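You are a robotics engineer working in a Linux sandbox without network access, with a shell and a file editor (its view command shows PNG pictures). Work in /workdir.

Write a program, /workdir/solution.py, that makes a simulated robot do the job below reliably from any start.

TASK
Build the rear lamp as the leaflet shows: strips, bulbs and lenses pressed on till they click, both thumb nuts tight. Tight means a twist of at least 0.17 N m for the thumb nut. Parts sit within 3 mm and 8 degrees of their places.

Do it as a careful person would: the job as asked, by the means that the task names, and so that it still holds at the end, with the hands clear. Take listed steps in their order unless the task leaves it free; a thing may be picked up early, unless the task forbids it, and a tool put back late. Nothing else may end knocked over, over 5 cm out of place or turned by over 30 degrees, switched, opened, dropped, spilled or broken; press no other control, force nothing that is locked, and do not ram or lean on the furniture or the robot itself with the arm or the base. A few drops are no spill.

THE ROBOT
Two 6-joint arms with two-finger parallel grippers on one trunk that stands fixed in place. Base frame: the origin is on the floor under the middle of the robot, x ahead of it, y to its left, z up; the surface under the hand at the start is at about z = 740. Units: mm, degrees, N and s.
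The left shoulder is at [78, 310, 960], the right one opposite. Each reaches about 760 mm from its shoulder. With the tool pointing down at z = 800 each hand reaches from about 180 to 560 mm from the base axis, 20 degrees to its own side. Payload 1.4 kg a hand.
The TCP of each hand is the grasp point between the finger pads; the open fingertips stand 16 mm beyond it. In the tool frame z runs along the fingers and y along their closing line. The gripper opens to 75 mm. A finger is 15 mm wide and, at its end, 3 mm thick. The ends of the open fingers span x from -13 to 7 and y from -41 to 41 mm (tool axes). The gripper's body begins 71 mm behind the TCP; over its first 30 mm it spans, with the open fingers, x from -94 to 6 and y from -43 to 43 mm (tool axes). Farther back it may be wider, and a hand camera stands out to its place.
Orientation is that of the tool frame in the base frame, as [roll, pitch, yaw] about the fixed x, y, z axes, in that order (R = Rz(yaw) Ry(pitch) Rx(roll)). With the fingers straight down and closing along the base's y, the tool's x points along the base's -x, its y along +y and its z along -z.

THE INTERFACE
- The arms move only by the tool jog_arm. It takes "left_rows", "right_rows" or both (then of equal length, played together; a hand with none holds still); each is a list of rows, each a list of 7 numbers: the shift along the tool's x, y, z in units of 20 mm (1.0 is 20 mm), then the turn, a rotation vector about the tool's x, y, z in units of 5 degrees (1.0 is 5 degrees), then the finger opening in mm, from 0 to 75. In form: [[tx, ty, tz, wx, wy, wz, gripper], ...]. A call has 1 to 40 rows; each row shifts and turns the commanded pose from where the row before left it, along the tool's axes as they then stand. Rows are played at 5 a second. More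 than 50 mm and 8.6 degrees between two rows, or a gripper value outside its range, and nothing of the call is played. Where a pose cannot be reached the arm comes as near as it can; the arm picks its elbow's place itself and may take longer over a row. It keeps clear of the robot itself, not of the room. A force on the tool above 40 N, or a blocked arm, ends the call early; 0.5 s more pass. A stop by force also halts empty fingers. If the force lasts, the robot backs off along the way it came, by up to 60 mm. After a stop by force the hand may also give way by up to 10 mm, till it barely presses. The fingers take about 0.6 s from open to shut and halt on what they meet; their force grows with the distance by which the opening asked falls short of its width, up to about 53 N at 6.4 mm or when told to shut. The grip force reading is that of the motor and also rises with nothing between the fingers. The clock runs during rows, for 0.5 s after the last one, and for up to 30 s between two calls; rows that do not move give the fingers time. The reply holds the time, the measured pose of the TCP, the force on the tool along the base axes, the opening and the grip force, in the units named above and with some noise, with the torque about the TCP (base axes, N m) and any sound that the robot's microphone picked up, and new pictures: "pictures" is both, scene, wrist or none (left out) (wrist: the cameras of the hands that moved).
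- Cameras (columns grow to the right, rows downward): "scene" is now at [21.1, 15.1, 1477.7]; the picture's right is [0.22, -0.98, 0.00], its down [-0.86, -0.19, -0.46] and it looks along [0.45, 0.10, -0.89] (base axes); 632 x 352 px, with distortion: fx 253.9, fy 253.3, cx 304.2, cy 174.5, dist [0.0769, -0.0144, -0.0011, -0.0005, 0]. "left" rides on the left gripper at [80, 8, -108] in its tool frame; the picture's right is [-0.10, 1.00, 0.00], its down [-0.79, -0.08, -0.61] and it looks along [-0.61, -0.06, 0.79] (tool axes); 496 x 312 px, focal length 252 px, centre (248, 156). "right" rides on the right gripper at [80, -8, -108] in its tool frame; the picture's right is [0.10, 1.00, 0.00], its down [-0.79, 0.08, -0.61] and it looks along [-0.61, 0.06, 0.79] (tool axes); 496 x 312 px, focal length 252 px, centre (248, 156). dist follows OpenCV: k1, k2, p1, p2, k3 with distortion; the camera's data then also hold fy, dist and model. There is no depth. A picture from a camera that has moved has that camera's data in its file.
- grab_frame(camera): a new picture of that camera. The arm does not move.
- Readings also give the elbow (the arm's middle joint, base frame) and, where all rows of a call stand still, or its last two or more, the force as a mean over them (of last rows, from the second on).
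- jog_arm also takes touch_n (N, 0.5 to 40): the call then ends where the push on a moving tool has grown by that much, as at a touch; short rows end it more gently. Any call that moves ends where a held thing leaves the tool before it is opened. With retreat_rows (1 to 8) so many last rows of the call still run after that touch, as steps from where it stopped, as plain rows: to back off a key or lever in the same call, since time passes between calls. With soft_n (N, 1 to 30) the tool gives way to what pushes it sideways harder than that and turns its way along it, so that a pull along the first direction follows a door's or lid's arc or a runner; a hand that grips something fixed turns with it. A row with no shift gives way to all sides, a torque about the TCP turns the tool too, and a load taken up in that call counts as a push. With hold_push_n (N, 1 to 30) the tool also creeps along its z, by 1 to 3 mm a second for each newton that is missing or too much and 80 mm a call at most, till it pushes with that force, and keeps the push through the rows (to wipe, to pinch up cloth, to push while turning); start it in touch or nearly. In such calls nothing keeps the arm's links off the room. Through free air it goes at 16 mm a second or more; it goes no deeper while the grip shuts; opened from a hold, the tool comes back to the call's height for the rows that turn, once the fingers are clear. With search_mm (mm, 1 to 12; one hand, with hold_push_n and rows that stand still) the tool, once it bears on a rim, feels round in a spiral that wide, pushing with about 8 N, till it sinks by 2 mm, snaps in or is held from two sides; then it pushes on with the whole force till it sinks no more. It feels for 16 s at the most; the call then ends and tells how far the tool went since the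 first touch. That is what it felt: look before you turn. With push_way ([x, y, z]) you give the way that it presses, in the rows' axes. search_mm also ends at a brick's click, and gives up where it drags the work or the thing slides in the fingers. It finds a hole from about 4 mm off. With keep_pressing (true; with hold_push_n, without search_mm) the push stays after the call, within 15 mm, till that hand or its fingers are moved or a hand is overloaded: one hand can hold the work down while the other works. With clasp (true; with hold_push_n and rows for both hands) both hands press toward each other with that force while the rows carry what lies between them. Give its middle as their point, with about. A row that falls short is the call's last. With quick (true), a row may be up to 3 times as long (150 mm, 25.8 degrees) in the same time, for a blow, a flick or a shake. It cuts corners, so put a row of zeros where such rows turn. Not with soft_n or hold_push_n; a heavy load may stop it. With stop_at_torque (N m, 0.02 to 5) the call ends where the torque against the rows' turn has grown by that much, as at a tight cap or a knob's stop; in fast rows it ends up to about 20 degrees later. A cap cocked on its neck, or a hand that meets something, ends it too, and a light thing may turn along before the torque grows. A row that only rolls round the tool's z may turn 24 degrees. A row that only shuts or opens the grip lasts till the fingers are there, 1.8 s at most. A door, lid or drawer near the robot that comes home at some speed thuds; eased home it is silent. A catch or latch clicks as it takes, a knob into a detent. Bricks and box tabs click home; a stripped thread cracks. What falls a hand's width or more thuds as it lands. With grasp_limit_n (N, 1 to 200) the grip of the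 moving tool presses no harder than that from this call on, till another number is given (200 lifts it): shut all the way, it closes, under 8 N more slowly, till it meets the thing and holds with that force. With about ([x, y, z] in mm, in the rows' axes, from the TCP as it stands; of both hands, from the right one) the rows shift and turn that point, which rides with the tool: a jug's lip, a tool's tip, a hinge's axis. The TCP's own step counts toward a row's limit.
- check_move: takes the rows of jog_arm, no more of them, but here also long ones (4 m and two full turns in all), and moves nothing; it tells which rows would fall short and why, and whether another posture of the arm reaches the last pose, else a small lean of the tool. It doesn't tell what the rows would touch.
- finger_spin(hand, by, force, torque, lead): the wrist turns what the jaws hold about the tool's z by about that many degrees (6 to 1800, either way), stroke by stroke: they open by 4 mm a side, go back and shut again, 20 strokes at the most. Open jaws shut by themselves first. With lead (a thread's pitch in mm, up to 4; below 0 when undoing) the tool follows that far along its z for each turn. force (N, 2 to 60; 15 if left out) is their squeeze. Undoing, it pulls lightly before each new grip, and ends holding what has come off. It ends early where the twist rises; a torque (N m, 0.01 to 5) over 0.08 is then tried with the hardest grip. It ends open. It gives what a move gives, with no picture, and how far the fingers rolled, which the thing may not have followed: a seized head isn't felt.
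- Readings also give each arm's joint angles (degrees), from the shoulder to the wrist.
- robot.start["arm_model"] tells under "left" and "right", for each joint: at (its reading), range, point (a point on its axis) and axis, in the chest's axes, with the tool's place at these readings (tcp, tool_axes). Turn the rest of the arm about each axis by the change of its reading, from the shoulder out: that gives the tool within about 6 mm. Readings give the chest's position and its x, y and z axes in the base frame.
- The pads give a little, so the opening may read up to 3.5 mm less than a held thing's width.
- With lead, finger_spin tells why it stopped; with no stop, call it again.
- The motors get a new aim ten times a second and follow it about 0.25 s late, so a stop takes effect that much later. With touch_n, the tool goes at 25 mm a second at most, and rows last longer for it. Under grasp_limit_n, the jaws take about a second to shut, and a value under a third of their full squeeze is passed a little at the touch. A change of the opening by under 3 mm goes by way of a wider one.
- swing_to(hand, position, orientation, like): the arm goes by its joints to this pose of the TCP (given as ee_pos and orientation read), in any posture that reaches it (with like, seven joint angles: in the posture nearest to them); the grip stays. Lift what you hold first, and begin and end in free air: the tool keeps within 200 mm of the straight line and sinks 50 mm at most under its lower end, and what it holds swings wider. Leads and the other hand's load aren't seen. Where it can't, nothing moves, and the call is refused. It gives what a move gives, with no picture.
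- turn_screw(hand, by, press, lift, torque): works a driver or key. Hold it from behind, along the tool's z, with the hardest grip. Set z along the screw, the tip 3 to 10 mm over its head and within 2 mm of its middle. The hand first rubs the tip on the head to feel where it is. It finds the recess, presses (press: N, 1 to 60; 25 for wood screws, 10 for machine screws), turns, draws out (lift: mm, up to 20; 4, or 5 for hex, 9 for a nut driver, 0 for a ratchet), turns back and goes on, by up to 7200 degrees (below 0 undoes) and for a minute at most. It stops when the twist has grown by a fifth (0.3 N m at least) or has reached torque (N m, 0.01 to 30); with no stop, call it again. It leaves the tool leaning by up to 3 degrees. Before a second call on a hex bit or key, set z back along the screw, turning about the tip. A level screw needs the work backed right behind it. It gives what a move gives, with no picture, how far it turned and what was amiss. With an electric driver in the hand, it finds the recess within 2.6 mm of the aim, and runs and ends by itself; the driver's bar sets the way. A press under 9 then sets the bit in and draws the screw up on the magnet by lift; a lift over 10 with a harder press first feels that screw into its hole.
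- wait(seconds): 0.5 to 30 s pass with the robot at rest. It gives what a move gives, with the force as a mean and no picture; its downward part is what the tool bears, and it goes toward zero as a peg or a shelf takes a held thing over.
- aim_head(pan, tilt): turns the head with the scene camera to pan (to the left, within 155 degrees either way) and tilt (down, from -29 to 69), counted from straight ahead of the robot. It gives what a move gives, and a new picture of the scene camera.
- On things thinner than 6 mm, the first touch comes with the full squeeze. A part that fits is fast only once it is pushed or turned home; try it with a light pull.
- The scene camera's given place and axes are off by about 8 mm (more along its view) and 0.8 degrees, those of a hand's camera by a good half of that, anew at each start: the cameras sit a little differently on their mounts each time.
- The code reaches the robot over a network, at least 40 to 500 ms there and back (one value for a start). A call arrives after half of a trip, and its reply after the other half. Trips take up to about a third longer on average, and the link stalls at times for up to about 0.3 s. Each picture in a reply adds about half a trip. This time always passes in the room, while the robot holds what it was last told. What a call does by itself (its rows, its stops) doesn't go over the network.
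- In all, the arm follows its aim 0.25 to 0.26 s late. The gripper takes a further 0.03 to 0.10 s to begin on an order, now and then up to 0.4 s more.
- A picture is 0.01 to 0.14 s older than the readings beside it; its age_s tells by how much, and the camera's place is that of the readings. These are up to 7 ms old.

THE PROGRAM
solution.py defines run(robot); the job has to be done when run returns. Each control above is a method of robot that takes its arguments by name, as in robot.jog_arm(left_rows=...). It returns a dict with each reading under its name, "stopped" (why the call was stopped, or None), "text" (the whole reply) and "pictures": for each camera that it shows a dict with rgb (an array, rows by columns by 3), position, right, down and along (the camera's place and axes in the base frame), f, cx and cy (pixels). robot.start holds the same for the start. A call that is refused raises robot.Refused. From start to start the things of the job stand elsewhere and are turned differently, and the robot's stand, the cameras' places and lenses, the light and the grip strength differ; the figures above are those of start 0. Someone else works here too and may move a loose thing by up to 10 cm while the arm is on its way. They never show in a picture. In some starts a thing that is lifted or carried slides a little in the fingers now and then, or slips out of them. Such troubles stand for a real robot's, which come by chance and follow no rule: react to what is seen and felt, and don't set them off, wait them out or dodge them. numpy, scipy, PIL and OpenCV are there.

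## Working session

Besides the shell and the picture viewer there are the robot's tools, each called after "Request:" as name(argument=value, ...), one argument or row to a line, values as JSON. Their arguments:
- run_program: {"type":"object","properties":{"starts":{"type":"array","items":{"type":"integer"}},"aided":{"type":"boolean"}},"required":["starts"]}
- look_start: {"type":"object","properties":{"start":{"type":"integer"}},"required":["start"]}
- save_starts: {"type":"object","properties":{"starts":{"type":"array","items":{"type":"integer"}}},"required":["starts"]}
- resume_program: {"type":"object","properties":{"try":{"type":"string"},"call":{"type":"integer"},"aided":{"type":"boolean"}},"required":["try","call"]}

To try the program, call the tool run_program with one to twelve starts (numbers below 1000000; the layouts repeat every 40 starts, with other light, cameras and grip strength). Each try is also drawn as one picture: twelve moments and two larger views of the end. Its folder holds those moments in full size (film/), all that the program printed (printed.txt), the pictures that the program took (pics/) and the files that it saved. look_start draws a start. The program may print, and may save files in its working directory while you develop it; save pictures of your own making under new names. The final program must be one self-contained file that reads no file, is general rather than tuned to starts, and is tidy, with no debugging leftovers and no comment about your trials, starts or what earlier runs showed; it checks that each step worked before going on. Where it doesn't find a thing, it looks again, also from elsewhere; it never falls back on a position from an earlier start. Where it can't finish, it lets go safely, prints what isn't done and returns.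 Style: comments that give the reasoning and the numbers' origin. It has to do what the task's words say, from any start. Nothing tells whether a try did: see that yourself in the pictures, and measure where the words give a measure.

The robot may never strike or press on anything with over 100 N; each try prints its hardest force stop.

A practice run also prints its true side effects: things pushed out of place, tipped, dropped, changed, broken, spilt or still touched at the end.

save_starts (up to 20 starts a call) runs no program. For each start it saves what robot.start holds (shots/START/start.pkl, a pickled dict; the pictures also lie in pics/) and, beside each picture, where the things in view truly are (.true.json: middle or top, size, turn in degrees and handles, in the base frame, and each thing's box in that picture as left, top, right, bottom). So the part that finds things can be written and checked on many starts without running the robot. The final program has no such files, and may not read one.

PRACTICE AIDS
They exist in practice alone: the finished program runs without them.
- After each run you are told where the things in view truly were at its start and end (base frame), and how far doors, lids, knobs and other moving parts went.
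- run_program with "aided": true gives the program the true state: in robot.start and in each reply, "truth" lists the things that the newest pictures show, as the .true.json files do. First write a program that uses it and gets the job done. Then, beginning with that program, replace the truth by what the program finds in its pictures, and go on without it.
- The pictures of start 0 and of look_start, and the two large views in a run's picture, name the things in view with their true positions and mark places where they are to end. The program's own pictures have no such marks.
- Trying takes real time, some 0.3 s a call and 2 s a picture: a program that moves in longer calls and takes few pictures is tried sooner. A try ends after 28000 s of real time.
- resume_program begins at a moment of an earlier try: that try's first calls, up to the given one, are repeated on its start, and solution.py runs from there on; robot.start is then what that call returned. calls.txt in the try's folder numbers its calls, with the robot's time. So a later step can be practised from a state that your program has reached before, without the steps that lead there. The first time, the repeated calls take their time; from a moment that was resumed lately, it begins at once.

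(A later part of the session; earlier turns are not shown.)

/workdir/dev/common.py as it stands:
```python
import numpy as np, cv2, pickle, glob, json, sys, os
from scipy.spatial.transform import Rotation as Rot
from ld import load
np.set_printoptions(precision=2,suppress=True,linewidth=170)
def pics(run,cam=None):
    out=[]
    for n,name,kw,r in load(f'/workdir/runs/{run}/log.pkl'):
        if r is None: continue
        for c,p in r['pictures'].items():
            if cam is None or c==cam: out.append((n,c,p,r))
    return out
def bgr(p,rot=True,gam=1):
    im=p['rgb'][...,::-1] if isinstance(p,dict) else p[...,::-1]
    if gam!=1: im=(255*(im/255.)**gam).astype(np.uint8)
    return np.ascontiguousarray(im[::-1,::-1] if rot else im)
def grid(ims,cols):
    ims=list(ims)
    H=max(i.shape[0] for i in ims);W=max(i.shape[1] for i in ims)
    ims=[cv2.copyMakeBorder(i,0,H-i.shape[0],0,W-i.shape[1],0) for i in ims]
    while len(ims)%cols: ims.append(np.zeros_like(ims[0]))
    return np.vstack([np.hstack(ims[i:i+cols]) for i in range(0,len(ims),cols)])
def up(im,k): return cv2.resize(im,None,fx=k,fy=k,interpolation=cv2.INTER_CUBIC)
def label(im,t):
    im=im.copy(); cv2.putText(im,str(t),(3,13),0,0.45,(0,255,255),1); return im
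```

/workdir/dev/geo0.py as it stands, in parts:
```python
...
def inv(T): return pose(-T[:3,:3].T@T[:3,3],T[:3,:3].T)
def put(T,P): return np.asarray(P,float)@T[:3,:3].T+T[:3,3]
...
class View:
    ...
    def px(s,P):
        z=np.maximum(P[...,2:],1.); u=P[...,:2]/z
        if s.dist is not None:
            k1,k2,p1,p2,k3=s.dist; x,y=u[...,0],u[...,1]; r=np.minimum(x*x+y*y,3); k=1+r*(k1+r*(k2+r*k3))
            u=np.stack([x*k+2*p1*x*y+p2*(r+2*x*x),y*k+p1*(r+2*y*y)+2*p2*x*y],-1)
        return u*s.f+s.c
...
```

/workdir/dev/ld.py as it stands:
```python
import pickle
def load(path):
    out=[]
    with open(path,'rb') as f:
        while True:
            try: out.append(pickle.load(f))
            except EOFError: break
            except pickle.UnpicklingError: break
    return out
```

```bash
cd /workdir; cat solution.py; cat dev/ba.py dev/ba2.py dev/fing2.py; cat shots/1/*/*scene.true.json 2>/dev/null | head -60; ls shots/1 shots/1/*
```

```text
import numpy as np, cv2
from scipy.spatial.transform import Rotation as Rot
np.set_printoptions(precision=2,suppress=True,linewidth=160)
DOWN=np.diag([-1.,1,-1])
def rot(v): return Rot.from_rotvec(np.radians(np.asarray(v,float))).as_matrix()
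def pose(p=(0,0,0),R=np.eye(3)):
    T=np.eye(4);T[:3,:3]=R;T[:3,3]=p;return T
def inv(T): return pose(-T[:3,:3].T@T[:3,3],T[:3,:3].T)
def put(T,P): return np.asarray(P,float)@T[:3,:3].T+T[:3,3]
def step(x): return pose(x[:3],rot(x[3:6]))
def gap(A,B):
    D=inv(A)@B; return np.r_[D[:3,3],Rot.from_matrix(D[:3,:3]).as_rotvec(degrees=True)]
def tool(p,yaw=0,tilt=0): return pose(p,rot((0,0,yaw))@rot((0,-tilt,0))@DOWN)
LO=np.array([-148,-88,15,-88,2,-118.]);HI=np.array([173,118,175,88,178,118.])
def fk(s,q):
    T=pose((60,300*s,960),rot((0,0,-s*q[0])))@pose((20,0,0),rot((0,q[1],0)))@pose((0,0,264),rot((0,q[2]-90,0)))@pose((245,0,60),rot((0,q[3]-90,0)))@pose((0,0,-74),rot((s*(q[4]-90),0,0))@rot((0,0,s*q[5])))
    return T@pose((-44,0,-166.3),DOWN)
def ik(s,T):
    W=put(T,(-44,0,-166.3))-(60,300*s,960); az=np.degrees(np.arctan2(W[1],W[0]))
    Q=rot((0,0,-az))@T[:3,:3]@DOWN
    a=-np.arcsin(np.clip(Q[1,2],-1,1)); ph=np.arctan2(Q[0,2],Q[2,2]); b=np.arctan2(Q[1,0],Q[1,1])
    r=np.hypot(W[0],W[1])+74*np.sin(ph)-20; z=W[2]+74*np.cos(ph); d=np.hypot(r,z); l1,l2=264,np.hypot(245,60)
    if d>l1+l2-1: return None
    q2=90-np.degrees(np.arctan2(z,r)+np.arccos(np.clip((l1*l1+d*d-l2*l2)/(2*l1*d),-1,1)))
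    q3=193.76-np.degrees(np.arccos(np.clip((l1*l1+l2*l2-d*d)/(2*l1*l2),-1,1)))
    q=np.array([-s*az,q2,q3,np.degrees(ph)-q2-q3+180,90+s*np.degrees(a),s*np.degrees(b)])
    return q if ((q>LO+2)&(q<HI-2)).all() else None
class Arm:
    def __init__(s,robot,side):
        s.r=robot;s.side=side;s.s=1 if side=='left' else -1;s.last=robot.start
        s.cmd=s.read(); s.g=75.; s.base=np.array([60,300.*s.s])
    def read(s): return pose(s.last[s.side+'_ee_pos'],Rot.from_euler('xyz',s.last[s.side+'_orientation'],degrees=True).as_matrix())
    def q(s): return np.delete(np.array(s.last[s.side+'_joint angles']),2)
    def play(s,path,g=None,still=0,**kw):
        s.g=s.g if g is None else g; path=list(path)+[path[-1] if len(path) else s.cmd]*still
        while path:
            part,path=path[:40],path[40:]; rows=[]
            for T in part:
                d=gap(s.cmd,T); rows.append([*map(float,d[:3]/20),*map(float,d[3:]/5),float(s.g)]); s.cmd=T
            k=dict(kw)
            if path: k.pop('pictures',None)
            s.last=s.r.jog_arm(**{s.side+'_rows':rows},**k)
            odd=[l for l in s.last['text'].split('\n') if not l.startswith(('left_','right_','chest','head','t:')) and 'allow' not in l]
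            if odd: print(s.side,s.last['t'],odd)
            if s.last['stopped'] or any('out of reach' in l for l in odd):
                s.cmd=s.read(); break
        return s.last
    def line(s,T,mm=30,deg=7,**kw):
        d=gap(s.cmd,T); n=int(max(1,np.ceil(np.linalg.norm(d[:3])/mm),np.ceil(np.linalg.norm(d[3:])/deg)))
        return s.play([s.cmd@step(d*(i+1)/n) for i in range(n)],**kw)
    def jpath(s,q0,q1):
        for n in range(1,200):
            P=[fk(s.s,q0+(q1-q0)*i/n) for i in range(n+1)]
            D=np.array([gap(a,b) for a,b in zip(P,P[1:])])
            if np.linalg.norm(D[:,:3],axis=1).max()<45 and np.linalg.norm(D[:,3:],axis=1).max()<8: return P[1:]
    def go(s,T,**kw):
        q1=ik(s.s,T); q0=ik(s.s,s.cmd)
        if q0 is None: q0=s.q()
        if q1 is None: return None
        return s.play(s.jpath(q0,q1),**kw)
    def polar(s,az,r,z,turn=0,tilt=0):
        return tool([*(s.base+r*np.array([np.cos(np.radians(az)),np.sin(np.radians(az))])),z],az+turn,tilt)
import pickle as _pk
class Logged:
    """development only: records every call and reply"""
    def __init__(s,robot):
        s._r=robot; s.start=robot.start; s.Refused=robot.Refused
        s._f=open('log.pkl','wb'); s._n=0; s._put('start',{},robot.start)
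    def _put(s,name,kw,r):
        _pk.dump((s._n,name,kw,r),s._f); s._f.flush(); s._n+=1
    def note(s,*a):
        _pk.dump((s._n-1,'note',a,None),s._f); s._f.flush()
    def __getattr__(s,name):
        fn=getattr(s._r,name)
        def call(**kw):
            r=fn(**kw); s._put(name,kw,r); return r
        return call
def run(robot):
    robot=Logged(robot); rng=np.random.default_rng(int(robot.start['left_ee_pos'][0]*10))
    L=Arm(robot,'left');R=Arm(robot,'right')
    seen={}
    def note(r):
        for t in r.get('truth') or []: seen[(t['name'],round(t['centre'][0]/8),round(t['centre'][1]/8))]=t
    note(robot.start)
    for A in (L,R): A.go(A.polar(85*A.s,220,980))
    note(robot.aim_head(pan=18,tilt=62))
    H=[t for t in seen.values() if t['name']=='lamp housing'][0]; hc=np.array(H['centre'][:2])
    for A in (L,R):
        for g in (75,45,15): A.go(A.polar(35*A.s,330,1150,0,55),g=g,still=3,pictures='wrist')
        for az in ((75,35,-5,-45) if A.s>0 else (-10,30,60)):
            note(A.go(A.polar(az,260,950,0,0),g=0.5,still=1,pictures='wrist'))
        d=hc-A.base; az=np.degrees(np.arctan2(d[1],d[0])); r=np.hypot(*d)
        for da,dr,z,turn,tilt in ((0,-50,900,0,0),(0,-20,850,50,10),(0,-20,850,-50,10),(10,-90,860,0,25),(-10,-30,860,0,-8)):
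            for k in range(30):
                T=A.polar(az+da,r+dr-10*k,z,turn,tilt)
                if ik(A.s,T) is not None and r+dr-10*k<470: break
            note(A.go(T,g=75,still=1,pictures='wrist'))
        things=[t for t in seen.values() if t['name'] not in('lamp housing',)]
        n=0
        for t in sorted(things,key=lambda t:np.arctan2(t['centre'][1]-A.base[1],t['centre'][0]-60)*A.s):
            c=np.array(t['centre'][:2]); d=c-A.base
            if np.hypot(*d)>np.hypot(*(c-(R if A is L else L).base)) or np.hypot(*d)<210: continue
            az=np.degrees(np.arctan2(d[1],d[0])); r=np.hypot(*d)
            views=[(-15,835,rng.uniform(-20,20),10)]
            if 'bulb' in t['name']: views+=[(-10,820,25,28),(-10,820,-25,28)]
            for dr,z,turn,tilt in views:
                T=A.polar(az,min(r+dr,480),z,turn,tilt)
                if ik(A.s,T) is None: continue
                P=A.cmd.copy(); P[2,3]=max(P[2,3],860)
                if np.linalg.norm(T[:2,3]-P[:2,3])>60 and ik(A.s,P) is not None: A.line(P)
                robot.note('closeup',t)
                note(A.go(T,g=75,still=1,pictures='wrist'))
        P=A.cmd.copy(); P[2,3]=870; A.go(P)
        A.go(A.polar(85*A.s,220,980))
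    robot.note('things',list(seen.values()))
    print(len(seen))
from common import *
from geo0 import *
from scipy.optimize import least_squares
names='top pitch sv sr sh sch fu fv fl fw fh fin hl hw bev'.split()
D0=np.array([22,70,24,11.5,10,1.5,95,-33,48,15,3,2.5,195,62,2.])
def housing(D):
    top,pitch,sv,sr,sh,sch,fu,fv,fl,fw,fh,fin,hl,hw,bev=D
    E=[ring([(0,0),(sr,0),(sr,sh-sch),(sr-sch,sh),(0,sh)],((k-1.5)*pitch,sv),pol=1) for k in range(4)]
    for s in (-1,1):
        r=rect([(-1,0),(0,0),(0,fh),(-1,fh)],(48,15),(0,0),pol=1); r[:,0]*=fl/48; r[:,1]*=fw/15; r[:,:2]+=(s*fu,fv); E.append(r)
    r=rect([(-9,-top),(0,-top),(0,-bev),(-bev,0),(-9,0)],(195,62),ds=8,pol=-1,trim=8); r[:,0]*=hl/195; r[:,1]*=hw/62; E.append(r)
    return np.vstack(E)
def fingers(side):
    ims=[p['rgb'].mean(2) for n,c,p,r in P if c==side and r[side+'_opening']>74]
    m=np.max(ims,0)<90
    return (cv2.dilate(m.astype(np.uint8),np.ones((7,7)))==0).astype(np.uint8)
if __name__=='__main__':
    H=pose((435,150,762),rot((0,0,-90)))
    data=[];ims=[]
    for run in ('005_start0','005_start40'):
        P=pics(run)
        for side in ('left','right'):
            mk=fingers(side)
            for n,c,p,r in P:
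                if c!=side or n<60: continue
                v=View(p); v.mask=mk; E=housing(D0); M0=inv(v.T)@H
                tcp=put(inv(H),toolpose(r,side)[:3,3])
                Ms=[M0@pose(tcp)@pose((0,0,dz),rot((0,0,a)))@pose(-tcp) for a in range(-8,9,2) for dz in (-10,0,10)]
                M=coarse(v,E,Ms,30)
                M,info=fit(v,E,M,[10,10,10,4,4,4],(10,8,6,4,3,2))
                print(run,n,side,info['tot'],round(info['good'],2))
                data.append([run,n,side,v,M,r]); ims.append(label(draw(v,E,M,1)[::-1,::-1],n))
    cv2.imwrite('../v/a.png',grid(ims[:26:2],4))
    pickle.dump(data,open('ba.pkl','wb'))
from ba import *
import scipy.sparse as sp
data=pickle.load(open('ba.pkl','rb'))
H=pose((435,150,762),rot((0,0,-90)))
D=np.array([20,75,20,12,10,1.5,102,-41,49,16,3,2.5,195,62,2.])
for d in data:
    run,n,side,v,M,r=d; E=housing(D); M0=inv(v.T)@H
    tcp=put(inv(H),toolpose(r,side)[:3,3])
    Ms=[M0@pose(tcp)@pose((0,0,dz),rot((b,0,a)))@pose(-tcp) for a in range(-8,9,2) for dz in (-10,0,10,20) for b in (-3,0,3)]
    M=coarse(v,E,Ms,36)
    d[4],info=fit(v,E,M,[10,10,10,4,4,4],(10,8,6,4,3,2))
free=[0,1,2,3,6,7,8,9,13]
for rnd,reach in enumerate((6,4,3,2,2,2)):
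    E=housing(D); obs=[]
    if rnd==2: free=[0,1,2,3,4,5,6,7,8,9,10,13,14]
    for d in data:
        d[4],info=fit(d[3],E,d[4],[10,10,10,4,4,4],(reach,)); obs.append(info)
    use=[k for k,o in enumerate(obs) if o['good']>np.median([o["good"] for o in obs])*0.9]
    # gauss-newton with schur
    for it in range(3):
        E=housing(D); dE=[(housing(D+1e-3*np.eye(len(D))[j])-E)[:,:3] for j in free]
        S=np.eye(len(free))*1e-2; g=np.zeros(len(free)); st=[]
        for k in use:
            o=obs[k];v=data[k][3];M=data[k][4];P=E[o['i'],:3]
            res=lambda M,P:((v.px(put(M,P))-o['tgt'])*o['n']).sum(1)
            r=res(M,P); A=np.stack([(res(M@step(1e-3*e),P)-r)/1e-3 for e in np.eye(6)],1); B=np.stack([(res(M,P+q[o['i']])-r)/1e-3 for q in dE],1)
            w=1/(1+(r/(reach/4))**2)**2; AA=np.linalg.inv(A.T@(A*w[:,None])); AB=A.T@(B*w[:,None]); Ar=A.T@(w*r)
            S+=B.T@(B*w[:,None])-AB.T@AA@AB; g+=B.T@(w*r)-AB.T@AA@Ar; st.append((k,AA,AB,Ar))
        dD=-np.linalg.solve(S,g); D[free]+=dD
        for k,AA,AB,Ar in st: data[k][4]=data[k][4]@step(-AA@(Ar+AB@dD))
    print(len(use),np.mean([obs[k]['good'] for k in use]),np.median(np.abs(np.concatenate([obs[k]['r'] for k in use]))),dict(zip(names,D.round(2).tolist())))
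print([round(o['good'],2) for o in obs])
pickle.dump((D,data,[o['good'] for o in obs]),open('ba2.pkl','wb'))
cv2.imwrite('../v/a.png',grid([label(draw(d[3],housing(D),d[4],1.5)[::-1,::-1],d[1]) for d in (data[2],data[4],data[8],data[13])],2))
from common import *
from geo0 import *
from scipy.optimize import least_squares
XL,XR,V=pickle.load(open('fing0.pkl','rb')); V=np.array(V)
V[:,1]-=3; V[:9,1]=np.minimum(V[:9,1],0)
sets=[]
for st in (55,41,43,44,47,64):
    for side,s in (('left',1),('right',-1)):
        P=pics(f'006_start{st}',side)[1:4]
        sets.append(dict(s=s,st=st,views=[(View(p),r[side+'_opening']) for n,c,p,r in P],X=XL if s>0 else XR,x=np.zeros(6)))
W=[];SG=[];TT=[]
for b,sg in ((0,-1),(9,1)):
    for k in range(8):
        n=int(np.clip(np.linalg.norm(V[b+k]-V[b+k+1])/3,2,12))
        if k in (4,3) and np.linalg.norm(V[b+k]-V[b+k+1])<9: n=2
        for t in (np.arange(n)+.5)/n:
            w=np.zeros(18); w[b+k]=1-t; w[b+k+1]=t; W.append(w); SG.append(sg); w=np.zeros(18); w[b+k]=-1; w[b+k+1]=1; TT.append(w)
W=np.array(W);SG=np.array(SG);TT=np.array(TT)
def pts(V,s,g): return (W@V+np.c_[0*SG,SG*g/2,0*SG])*(1,s,1)
def measure(S,reach):
    out=[]
    for v,g in S['views']:
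        M=inv(S['X']@step(S['x'])); P=pts(V,S['s'],g); u=v.px(put(M,P)); d=v.px(put(M,P+0.01*(TT@V)*(1,S['s'],1)))-u
        n=np.c_[d[:,1],-d[:,0]]*S['s']; n/=np.linalg.norm(n,axis=1)[:,None]
        d,ok,b=search(v,u,n,-np.ones(len(u)),reach,8); ok&=v.free(u)
        out.append((ok,u+d[:,None]*n,n))
    return out
def resid(S,V,x):
    M=inv(S['X']@step(x))
    return np.concatenate([(((v.px(put(M,pts(V,S['s'],g)))-t)*n).sum(1))[ok] for (v,g),(ok,t,n) in zip(S['views'],S['obs'])])
SIG=np.array([4,4,6,.45,.45,.45])
V0=V.copy()
for S in sets:
    for reach in (30,20,12,8,5):
        S['obs']=measure(S,reach); S['x']=least_squares(lambda x:np.r_[resid(S,V,x),x/SIG*3],S['x'],loss='cauchy',f_scale=reach/5).x
for reach in (5,3,2,2):
    for S in sets: S['obs']=measure(S,reach)
    for it in range(4):
        n=54+6*len(sets); H=np.zeros((n,n)); g=np.zeros(n); R=[]
        for k,S in enumerate(sets):
            r=resid(S,V,S['x']); R.append(r); J=np.zeros((len(r),n))
            for j in range(54): J[:,j]=(resid(S,V+1e-3*np.eye(54)[j].reshape(18,3),S['x'])-r)/1e-3
            for j in range(6): J[:,54+6*k+j]=(resid(S,V,S['x']+1e-3*np.eye(6)[j])-r)/1e-3
            w=1/(1+(r/(reach/4))**2)**2/0.4**2; H+=J.T@(J*w[:,None]); g+=J.T@(w*r)
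        x=np.r_[(V-V0).ravel(),np.concatenate([S['x'] for S in sets])]; p=1/np.r_[np.full(54,15.),np.tile(SIG,len(sets))]**2
        p[[1*0+0,1,2,24,25,26,27,28,29,51,52,53]]=1/5**2
        dx=-np.linalg.solve(H+np.diag(p+0.3),g+p*x); V=V+dx[:54].reshape(18,3)
        for k,S in enumerate(sets): S['x']=S['x']+dx[54+6*k:60+6*k]
    print(np.median(np.abs(np.concatenate(R))),np.mean(np.abs(np.concatenate(R))<.7),len(np.concatenate(R))/36/len(W))
print(V)
for S in sets: print(S['st'],S['s'],S['x'],'tool frame',S['X'][:3,:3]@S['x'][:3],np.median(np.abs(resid(S,V,S['x']))).round(2),np.median(resid(S,V,S['x'])).round(2))
pickle.dump((V,[(S['st'],S['s'],S['X']@step(S['x'])) for S in sets]),open('fing1.pkl','wb'))
ims=[]
for S in (sets[2],sets[5]):
    for v,g in S['views'][::2]:
        im=up(bgr(v.rgb.astype(np.uint8),False,0.7),1.5); u=v.px(put(inv(S['X']@step(S['x'])),pts(V,S['s'],g)))
        for p in u: cv2.circle(im,tuple(np.round(((p+.5)*1.5-.5)*16).astype(int)),12,(0,255,0),-1,cv2.LINE_AA,4)
        ims.append(im[150:])
cv2.imwrite('../v/a.png',grid(ims,2))
{"time_s": 0.0, "things": [{"name": "lamp housing", "centre": [365.0, 285.0, 764.0], "size": [390.0, 124.0, 49.0], "yaw": -89.0, "tilt": 0, "foot_top_z": [740.0, 789.0], "box": [221, 113, 350, 190]}, {"name": "reflector cup", "centre": [501.0, 524.0, 747.0], "size": [43.0, 43.0, 15.0], "yaw": -40.0, "tilt": 0, "foot_top_z": [740.0, 755.0], "box": [237, 85, 247, 95]}, {"name": "reflector cup", "centre": [522.0, 66.0, 747.0], "size": [43.0, 43.0, 15.0], "yaw": -146.0, "tilt": 0, "foot_top_z": [740.0, 755.0], "box": [361, 131, 371, 144]}, {"name": "reflector cup", "centre": [250.0, -109.0, 747.0], "size": [43.0, 43.0, 15.0], "yaw": 108.0, "tilt": 0, "foot_top_z": [740.0, 755.0], "box": [382, 229, 401, 248]}, {"name": "bezel",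 "centre": [223.0, 289.0, 744.0], "size": [376.0, 63.0, 9.0], "yaw": -92.0, "tilt": 0, "foot_top_z": [740.0, 749.0], "box": [208, 155, 317, 218]}, {"name": "orange bulb", "centre": [459.0, -112.0, 757.0], "size": [18.0, 18.0, 34.0], "yaw": 8.0, "tilt": 0, "foot_top_z": [740.0, 774.0]}, {"name": "orange lens", "centre": [374.0, 563.0, 760.0], "size": [57.0, 57.0, 40.0], "yaw": -136.0, "tilt": 0, "foot_top_z": [740.0, 780.0], "box": [202, 101, 223, 122]}, {"name": "red bulb", "centre": [310.0, -73.0, 757.0], "size": [18.0, 18.0, 34.0], "yaw": 99.0, "tilt": 0, "foot_top_z": [740.0, 774.0], "box": [383, 208, 392, 217]}, {"name": "white bulb", "centre": [192.0, 41.0, 757.0], "size": [18.0, 18.0, 34.0], "yaw": 129.0, "tilt": 0, "foot_top_z": [740.0, 774.0], "box": [329, 227, 336, 234]}, {"name": "clear lens", "centre": [233.0, 539.0, 760.0], "size": [57.0, 57.0, 40.0], "yaw": -5.0, "tilt": 0, "foot_top_z": [740.0, 780.0], "box": [180, 136, 203, 158]}, {"name": "red bulb", "centre": [445.0, -26.0, 757.0], "size": [18.0, 18.0, 34.0], "yaw": -126.0, "tilt": 0, "foot_top_z": [740.0, 774.0]}, {"name": "red lens", "centre": [497.0, 717.0, 760.0], "size": [57.0, 57.0, 40.0], "yaw": 168.0, "tilt": 0, "foot_top_z": [740.0, 780.0], "box": [190, 67, 207, 80]}, {"name": "thumb nut", "centre": [536.0, -3.0, 747.0], "size": [23.0, 23.0, 15.0], "yaw": 102.0, "tilt": 0, "foot_top_z": [740.0, 755.0]}, {"name": "reflex strip", "centre": [357.0, 744.0, 747.0], "size": [90.0, 24.0, 14.0], "yaw": 145.0, "tilt": 0, "foot_top_z": [740.0, 754.0], "box": [167, 89, 181, 100]}, {"name": "thumb nut", "centre": [503.0, 279.0, 747.0], "size": [23.0, 23.0, 15.0], "yaw": 76.0, "tilt": 0, "foot_top_z": [740.0, 755.0], "box": [303, 113, 310, 121]}, {"name": "reflex strip", "centre": [486.0, -209.0, 747.0], "size":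 [90.0, 24.0, 14.0], "yaw": 27.0, "tilt": 0, "foot_top_z": [740.0, 754.0], "box": [444, 168, 462, 198]}]}shots/1/start.pkl

shots/1:
pics
start.pkl

shots/1/pics:
000_left.json
000_left.png
000_left.true.json
000_right.json
000_right.png
000_right.true.json
000_scene.json
000_scene.png
000_scene.true.json
```

View /workdir/start0/pics/000_scene.png

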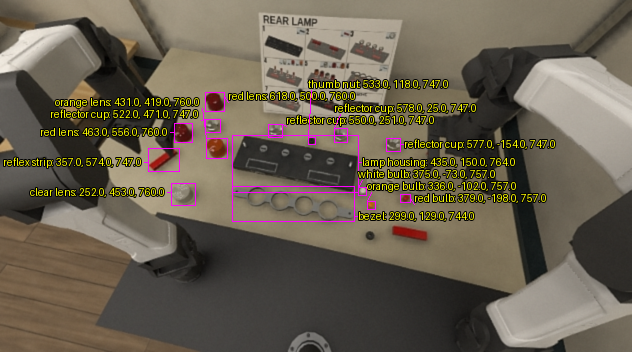

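View /workdir/runs/006_start41/film.png

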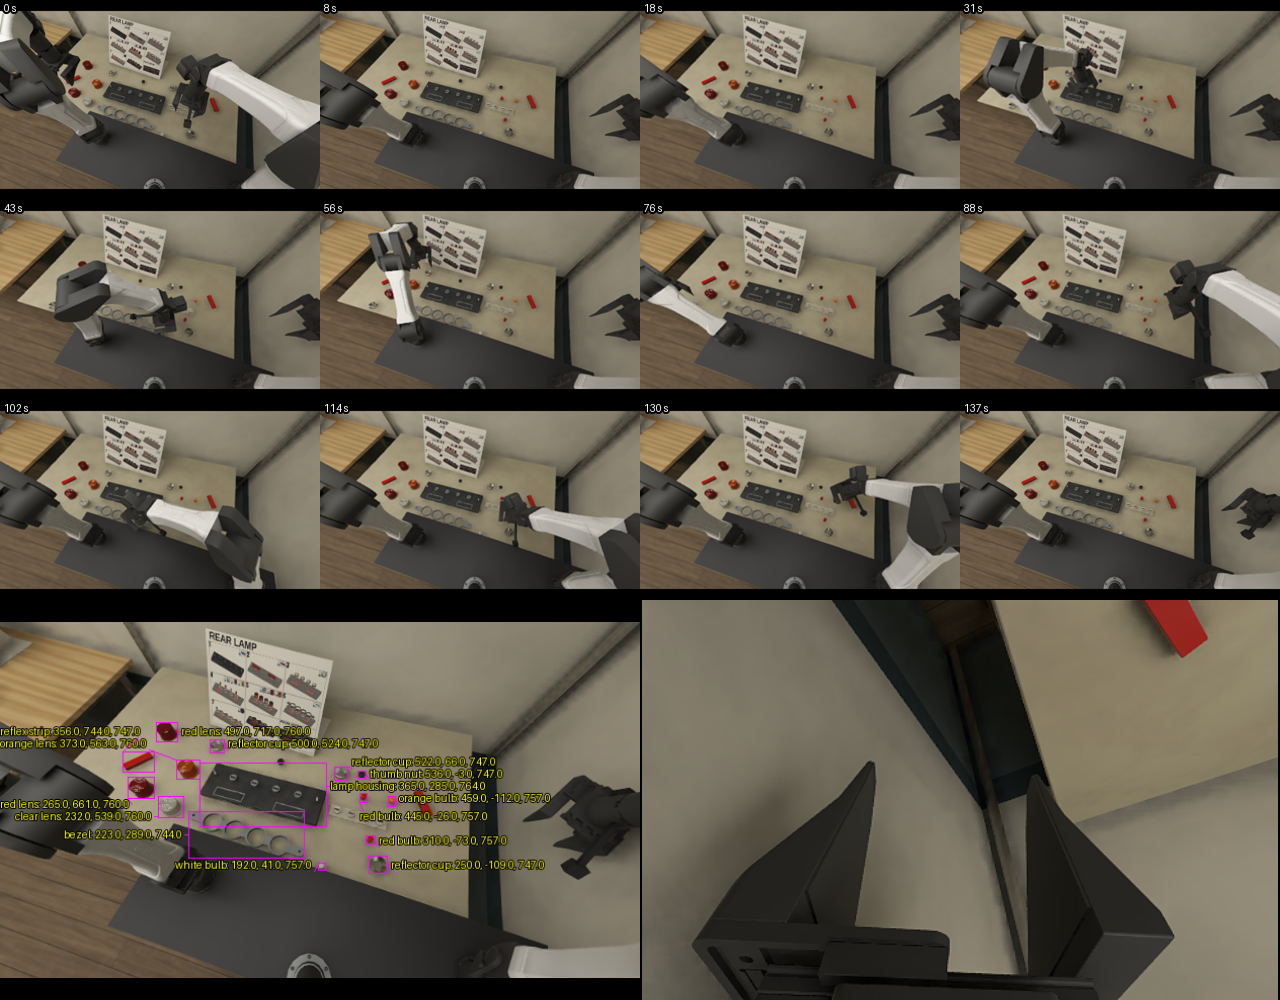

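```bash
cd /workdir/dev; cat > cu.py <<'E'
from common import *
from geo0 import *
def closeups():
    out=[]
    for st in (41,43,44,47,55,64):
        L=load(f'/workdir/runs/006_start{st}/log.pkl')
        for k,(n,name,kw,r) in enumerate(L):
            if name=='note' and kw[0]=='closeup':
                j=k+1
                while j<len(L) and L[j][1]!='note' and not (L[j][3]['pictures']): j+=1
                if j<len(L) and L[j][1]!='note':
                    for c,p in L[j][3]['pictures'].items(): out.append((st,L[j][0],c,p,L[j][3],kw[1]))
    return out
if __name__=='__main__':
    C=closeups(); print(len(C))
    import collections; print(collections.Counter(c[5]['name'] for c in C))
    for key in ('bulb','cup','lens','nut','strip','bezel'):
        ims=[]
        for st,n,c,p,r,t in C:
            if key not in t['name']: continue
            v=View(p); u=v.px(put(inv(v.T),np.array([t['centre']])))[0]
            h={'bulb':45,'cup':60,'lens':75,'nut':45,'strip':90,'bezel':150}[key]
            im=cv2.getRectSubPix(bgr(p,False,0.75),(2*h,2*h),(float(u[0]),float(u[1])))[::-1,::-1]
            ims.append(label(up(np.ascontiguousarray(im),240/2/h),f"{st}.{n}{c[0]} {t['yaw']:.0f}"))
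        print(key,len(ims)); cv2.imwrite(f'../v/cu_{key}.png',grid(ims[:30],6))
E
OMP_NUM_THREADS=1 python3 cu.py
```

```text
137
Counter({'red bulb': 36, 'reflector cup': 24, 'white bulb': 18, 'orange bulb': 18, 'red lens': 12, 'thumb nut': 7, 'orange lens': 6, 'clear lens': 6, 'reflex strip': 6, 'bezel': 4})
bulb 72
cup 24
lens 24
nut 7
strip 6
bezel 4
```

View /workdir/v/cu_bulb.png

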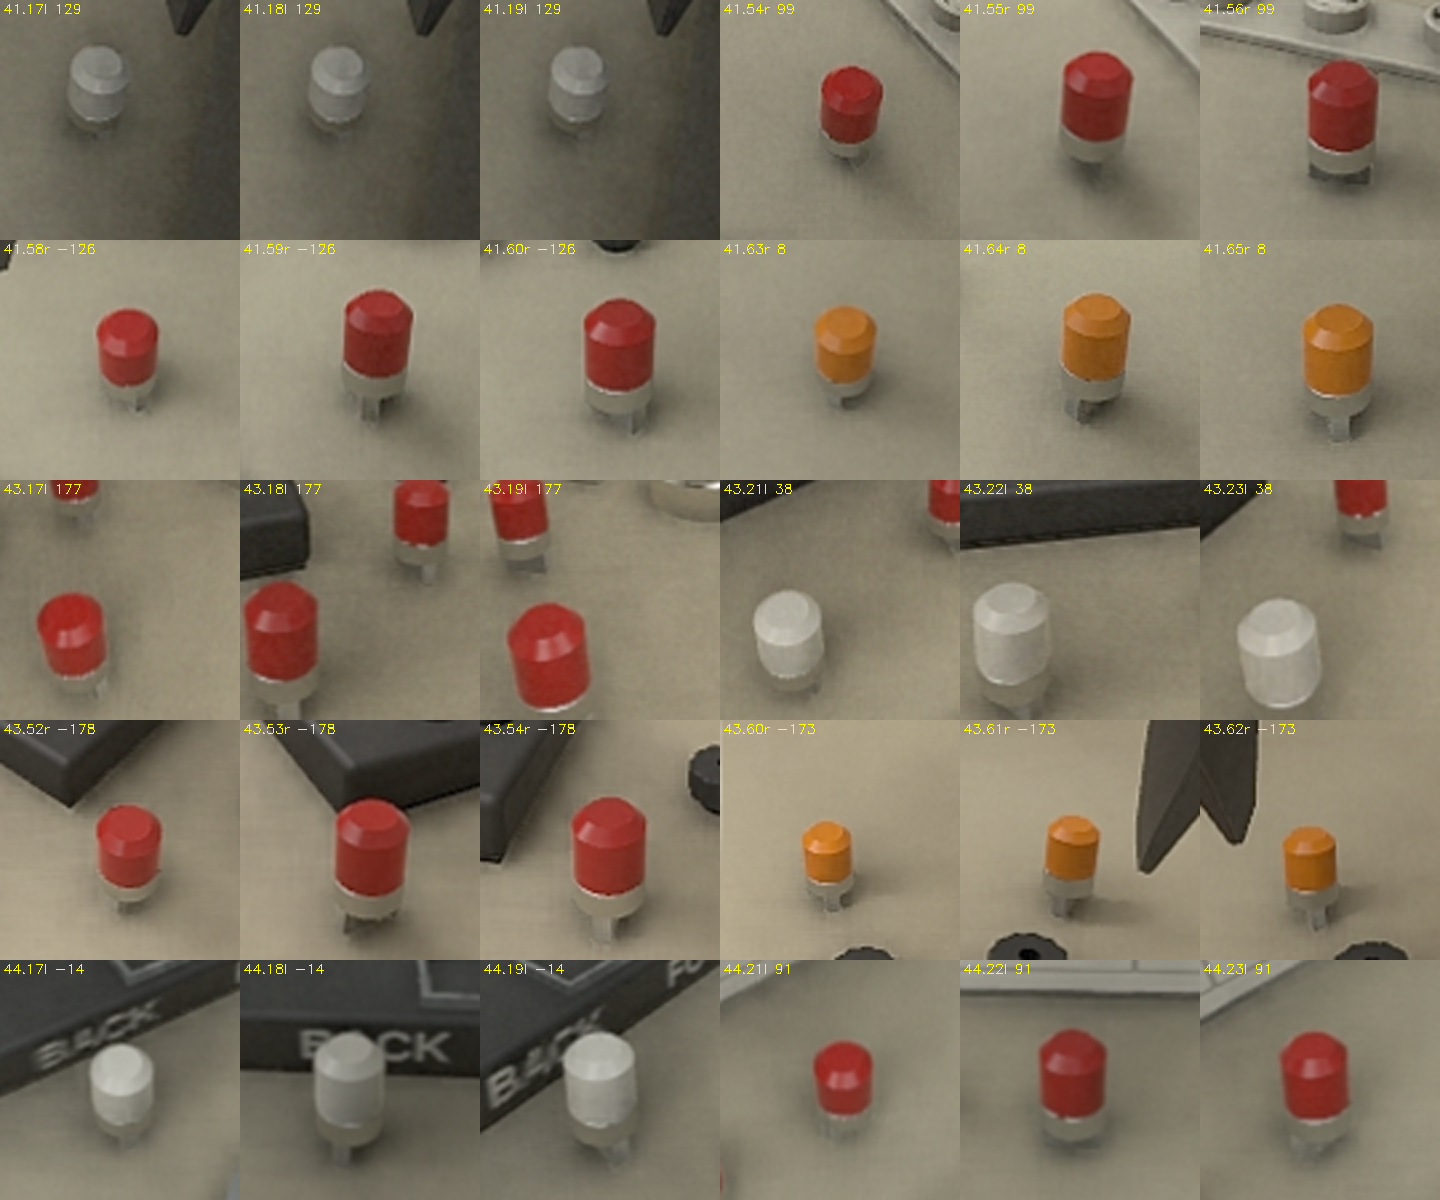

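View /workdir/v/cu_cup.png

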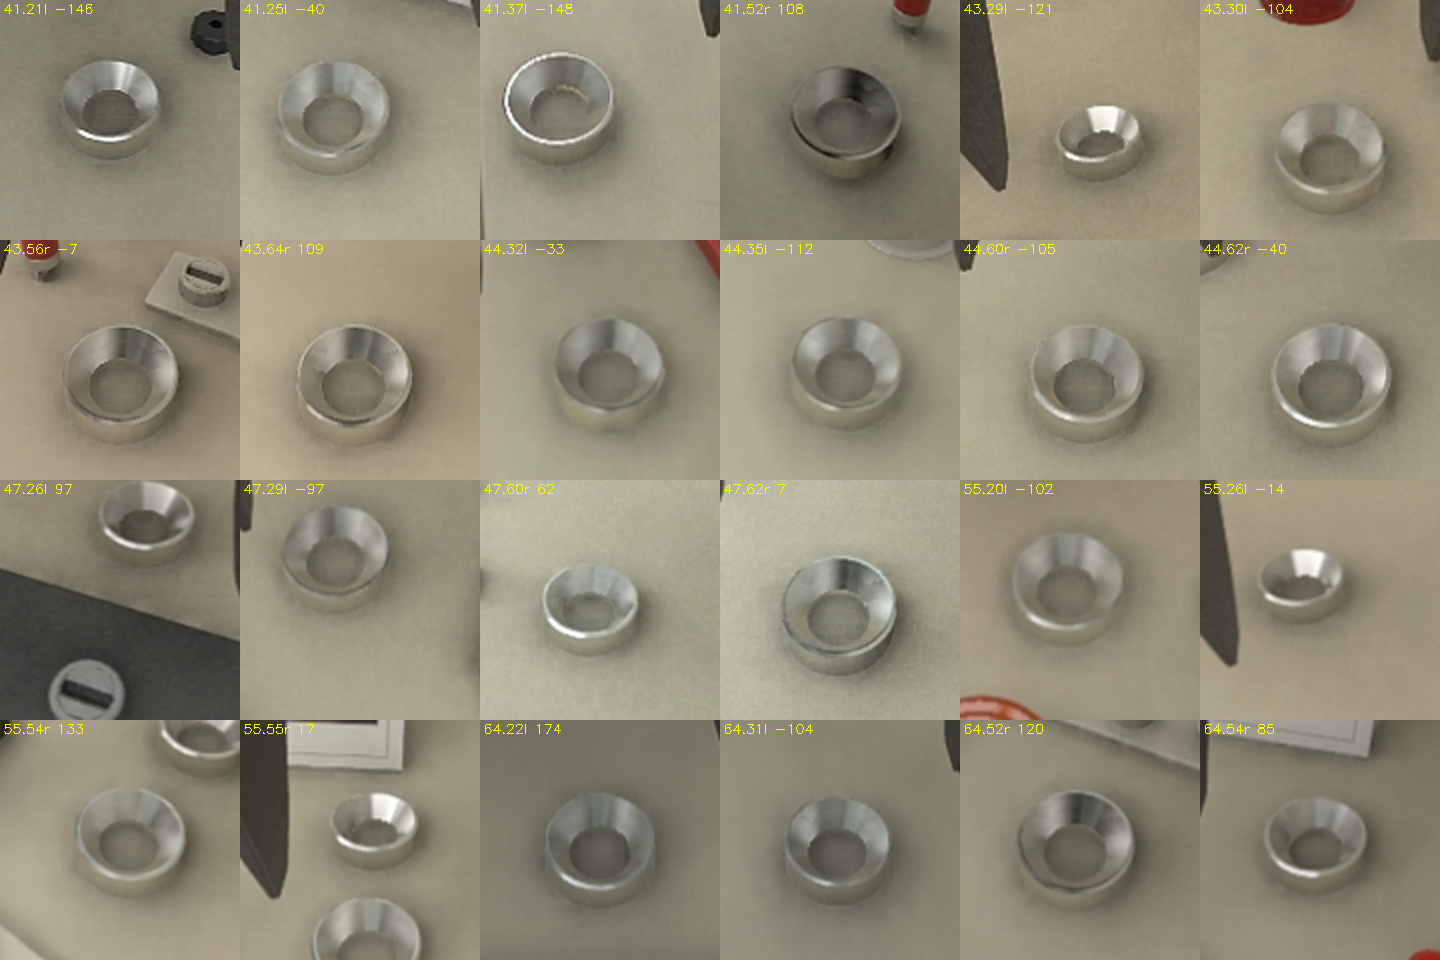

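View /workdir/v/cu_lens.png

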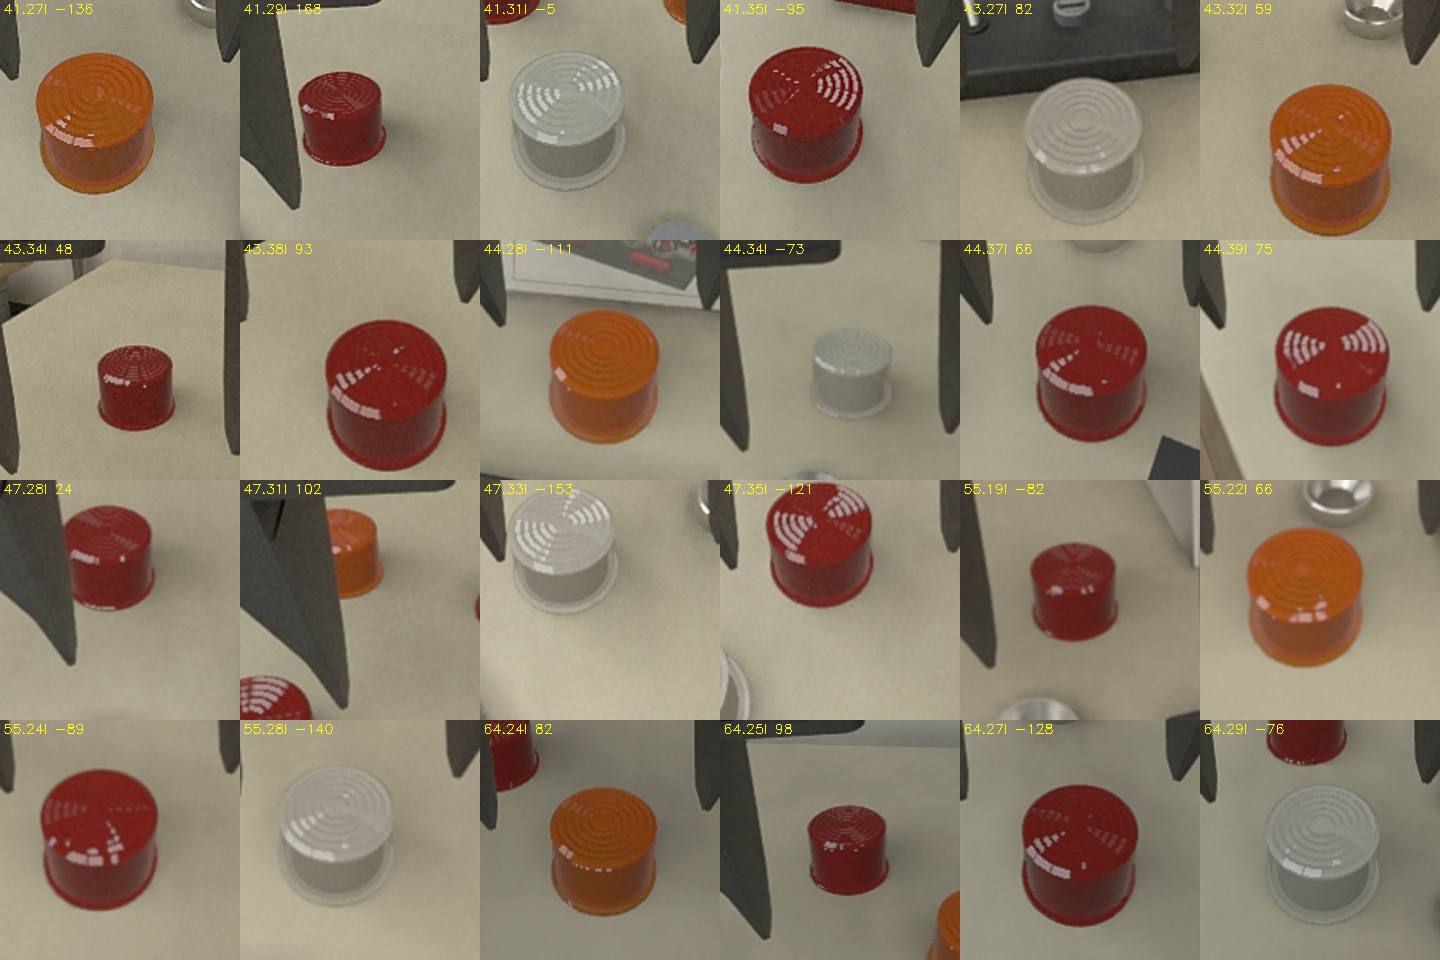

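```bash
cd /workdir/v; python3 -c "
import cv2,numpy as np
a=[cv2.imread(f'cu_{k}.png') for k in ('nut','strip','bezel')]
cv2.imwrite('a.png',np.vstack(a))"
```

```text
(no output)
```

View /workdir/v/a.png

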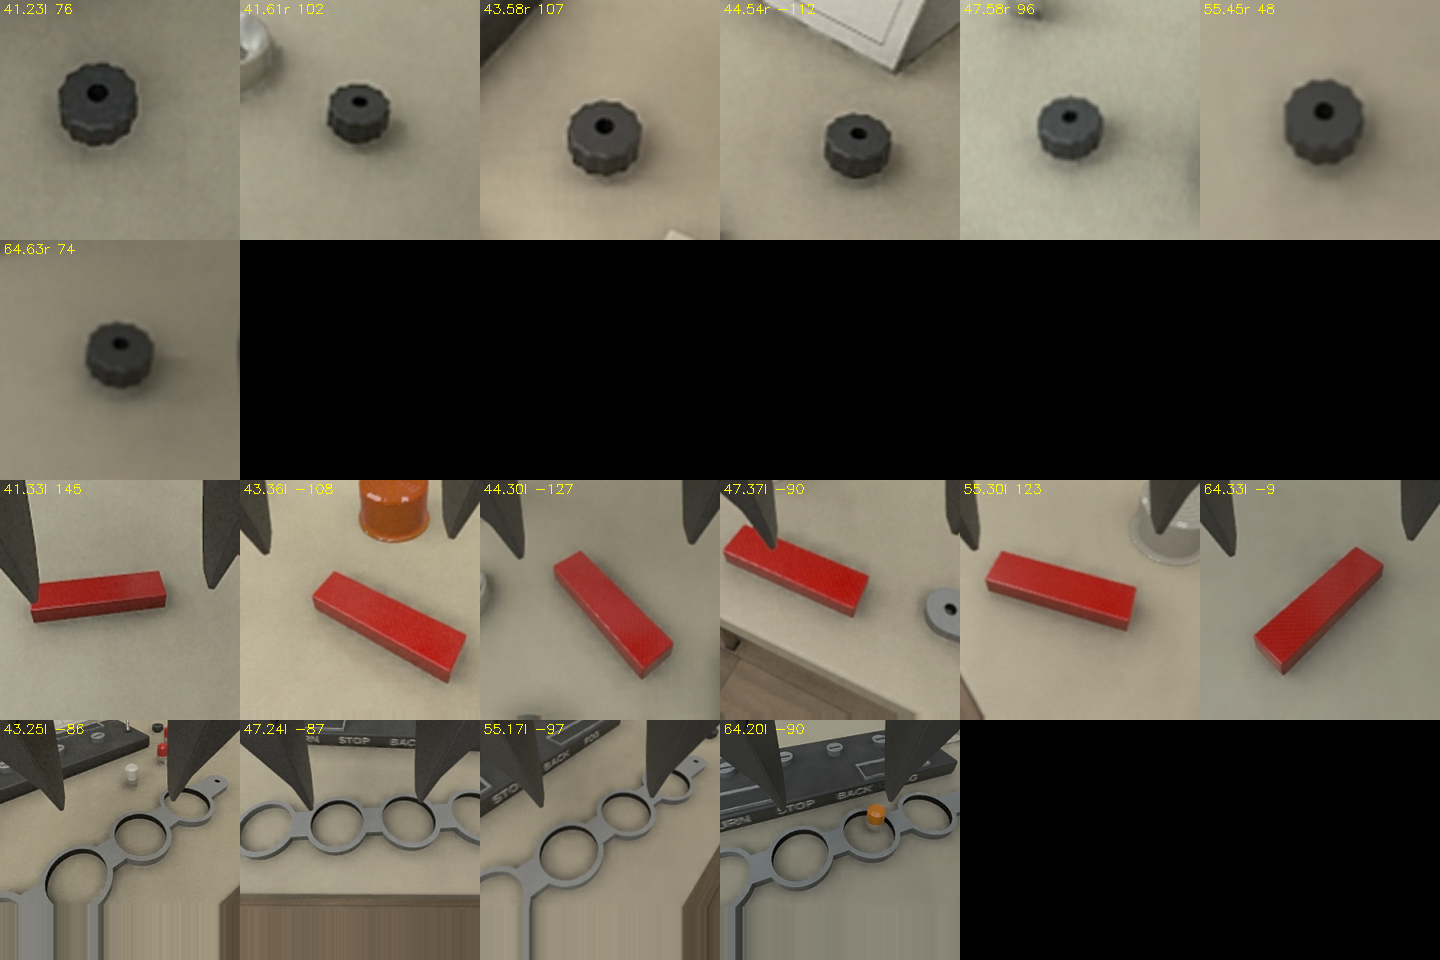

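```bash
cd /workdir/dev; cat > reach.py <<'E'
import json,glob,numpy as np
np.set_printoptions(precision=0,suppress=True,linewidth=170)
B=np.array([[60,300],[60,-300.]])
def things(k):
    out={}
    for f in glob.glob(f'/workdir/shots/{k}/pics/*.true.json'):
        for t in json.load(open(f))['things']: out[(t['name'],round(t['centre'][0]),round(t['centre'][1]))]=t
    return list(out.values())
if __name__=='__main__':
  for k in range(40):
    T=things(k); H=[t for t in T if t['name']=='lamp housing'][0]; a=np.radians(H['yaw']); R=np.array([[np.cos(a),-np.sin(a)],[np.sin(a),np.cos(a)]])
    S=np.array([[u,17.6] for u in (-175,-111,-37,37,111,175)])@R.T+H['centre'][:2]
    S=S[np.argsort(-S[:,1])]
    d=np.linalg.norm(S[:,None]-B,axis=2)
    far=sorted([(int(np.linalg.norm(np.array(t['centre'][:2])-B,axis=1).min()),t['name'].split()[-1]) for t in T if t is not H])
    print(k,len(T),'L',d[:,0],'R',d[2:,1],[f'{n}{x}' for x,n in far if x>530 or x<190])
E
python3 reach.py
```

```text
0 16 L [393. 395. 409. 435. 471. 510.] R [626. 570. 519. 479.] ['cup537', 'cup586', 'lens592']
1 16 L [357. 335. 323. 327. 348. 377.] R [701. 637. 575. 524.] ['bezel163', 'strip534', 'nut561', 'lens604']
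2 16 L [446. 424. 410. 409. 421. 442.] R [760. 699. 640. 592.] ['bulb540', 'bulb593', 'cup606', 'cup660', 'lens720']
3 16 L [455. 450. 455. 472. 500. 531.] R [701. 647. 597. 559.] ['bulb570', 'cup582', 'lens624']
4 16 L [365. 348. 343. 353. 379. 410.] R [680. 617. 557. 508.] ['bezel186', 'nut553', 'lens596']
5 16 L [372. 344. 326. 324. 339. 363.] R [698. 630. 565. 509.] ['bezel163', 'nut569', 'lens586']
6 16 L [488. 464. 446. 440. 446. 461.] R [775. 712. 651. 601.] ['lens542', 'nut553', 'lens556', 'bulb602', 'bulb654', 'cup670', 'lens678']
7 16 L [463. 449. 443. 449. 467. 491.] R [713. 652. 595. 548.] ['bulb538', 'cup538', 'cup551', 'nut551', 'lens574', 'bulb610', 'bulb631', 'lens638']
8 16 L [440. 443. 457. 483. 518. 554.] R [626. 572. 522. 485.] ['cup544', 'lens569', 'cup587', 'lens622', 'bulb624']
9 16 L [381. 377. 386. 409. 442. 479.] R [627. 568. 512. 468.] ['strip540', 'cup589', 'lens603']
10 16 L [403. 392. 393. 407. 433. 465.] R [683. 624. 568. 523.] ['strip564']
11 16 L [365. 348. 343. 353. 379. 410.] R [680. 617. 557. 508.] ['nut186', 'bulb543', 'cup560', 'lens589']
12 16 L [417. 394. 380. 380. 394. 416.] R [730. 667. 606. 555.] ['bulb543', 'strip544', 'cup570', 'lens599', 'lens625']
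13 16 L [420. 424. 441. 469. 507. 545.] R [605. 550. 501. 463.] ['cup565', 'lens573', 'bulb585', 'bulb622', 'cup640']
14 16 L [344. 345. 361. 390. 431. 472.] R [595. 537. 482. 439.] ['strip178', 'cup569']
15 16 L [441. 457. 484. 521. 566. 609.] R [628. 585. 550. 526.] ['cup584', 'lens587', 'cup590']
16 16 L [443. 444. 457. 480. 514. 549.] R [658. 605. 558. 521.] ['lens561', 'bulb562', 'bulb566', 'nut611', 'cup625']
17 16 L [353. 339. 338. 352. 381. 415.] R [671. 610. 552. 505.] ['bezel186', 'bulb546', 'cup585']
18 16 L [389. 386. 395. 418. 452. 488.] R [653. 597. 545. 505.] ['bulb537', 'cup537', 'bulb603']
19 16 L [443. 451. 472. 502. 541. 580.] R [622. 572. 529. 497.] ['cup554', 'cup565', 'lens581', 'bulb615', 'bulb630', 'lens650', 'cup721']
20 16 L [351. 341. 345. 365. 397. 433.] R [626. 563. 503. 454.] ['bulb144', 'cup187', 'bulb535']
21 16 L [382. 372. 374. 390. 419. 452.] R [700. 643. 591. 549.] ['nut564', 'strip580', 'cup634', 'lens642']
22 16 L [436. 438. 453. 479. 514. 550.] R [638. 584. 536. 500.] ['bulb532', 'cup586', 'lens598', 'nut644', 'lens646', 'cup679']
23 16 L [389. 387. 397. 420. 454. 491.] R [626. 568. 513. 470.] ['bulb553', 'cup590', 'lens596']
24 16 L [371. 372. 386. 414. 452. 491.] R [601. 542. 488. 445.] ['cup532', 'nut548', 'lens609']
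25 16 L [490. 472. 461. 462. 474. 493.] R [776. 717. 661. 615.] ['lens536', 'lens547', 'nut547', 'bulb577', 'cup593', 'lens633', 'strip652', 'cup705']
26 16 L [430. 429. 439. 462. 494. 529.] R [618. 560. 506. 464.] ['cup591']
27 16 L [344. 345. 361. 390. 431. 472.] R [595. 537. 482. 439.] ['bulb165', 'nut543']
28 16 L [336. 311. 298. 303. 325. 356.] R [846. 810. 779. 757.] ['bezel127', 'bulb593', 'bulb594', 'nut614']
29 16 L [361. 365. 383. 414. 455. 497.] R [599. 543. 491. 452.] ['bulb545', 'bulb565', 'lens620', 'bulb669']
30 16 L [336. 336. 351. 380. 420. 462.] R [585. 524. 467. 422.] ['bulb164', 'bulb536']
31 16 L [386. 380. 386. 406. 437. 472.] R [677. 621. 569. 528.] ['cup681']
32 16 L [360. 362. 378. 407. 447. 488.] R [607. 550. 498. 458.] []
33 16 L [414. 396. 388. 394. 413. 439.] R [726. 665. 607. 561.] ['bulb173', 'cup534', 'bulb546', 'cup584', 'nut710']
34 16 L [438. 425. 422. 432. 454. 481.] R [723. 665. 611. 567.] ['lens533', 'cup566', 'nut572', 'cup575', 'cup606', 'bulb612', 'lens624']
35 16 L [327. 325. 338. 365. 405. 446.] R [589. 527. 469. 422.] ['bulb593']
36 16 L [442. 426. 420. 427. 446. 472.] R [719. 659. 601. 555.] ['cup555', 'bulb556', 'cup570', 'lens571', 'bulb579', 'lens743']
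37 16 L [398. 391. 395. 414. 444. 477.] R [658. 599. 544. 500.] ['cup582', 'cup591', 'lens651']
38 16 L [395. 392. 400. 422. 455. 491.] R [654. 598. 545. 504.] ['cup555', 'bulb601', 'bulb610']
39 16 L [412. 397. 393. 402. 424. 453.] R [706. 646. 589. 543.] ['bulb543', 'cup557', 'nut559', 'lens561']
```

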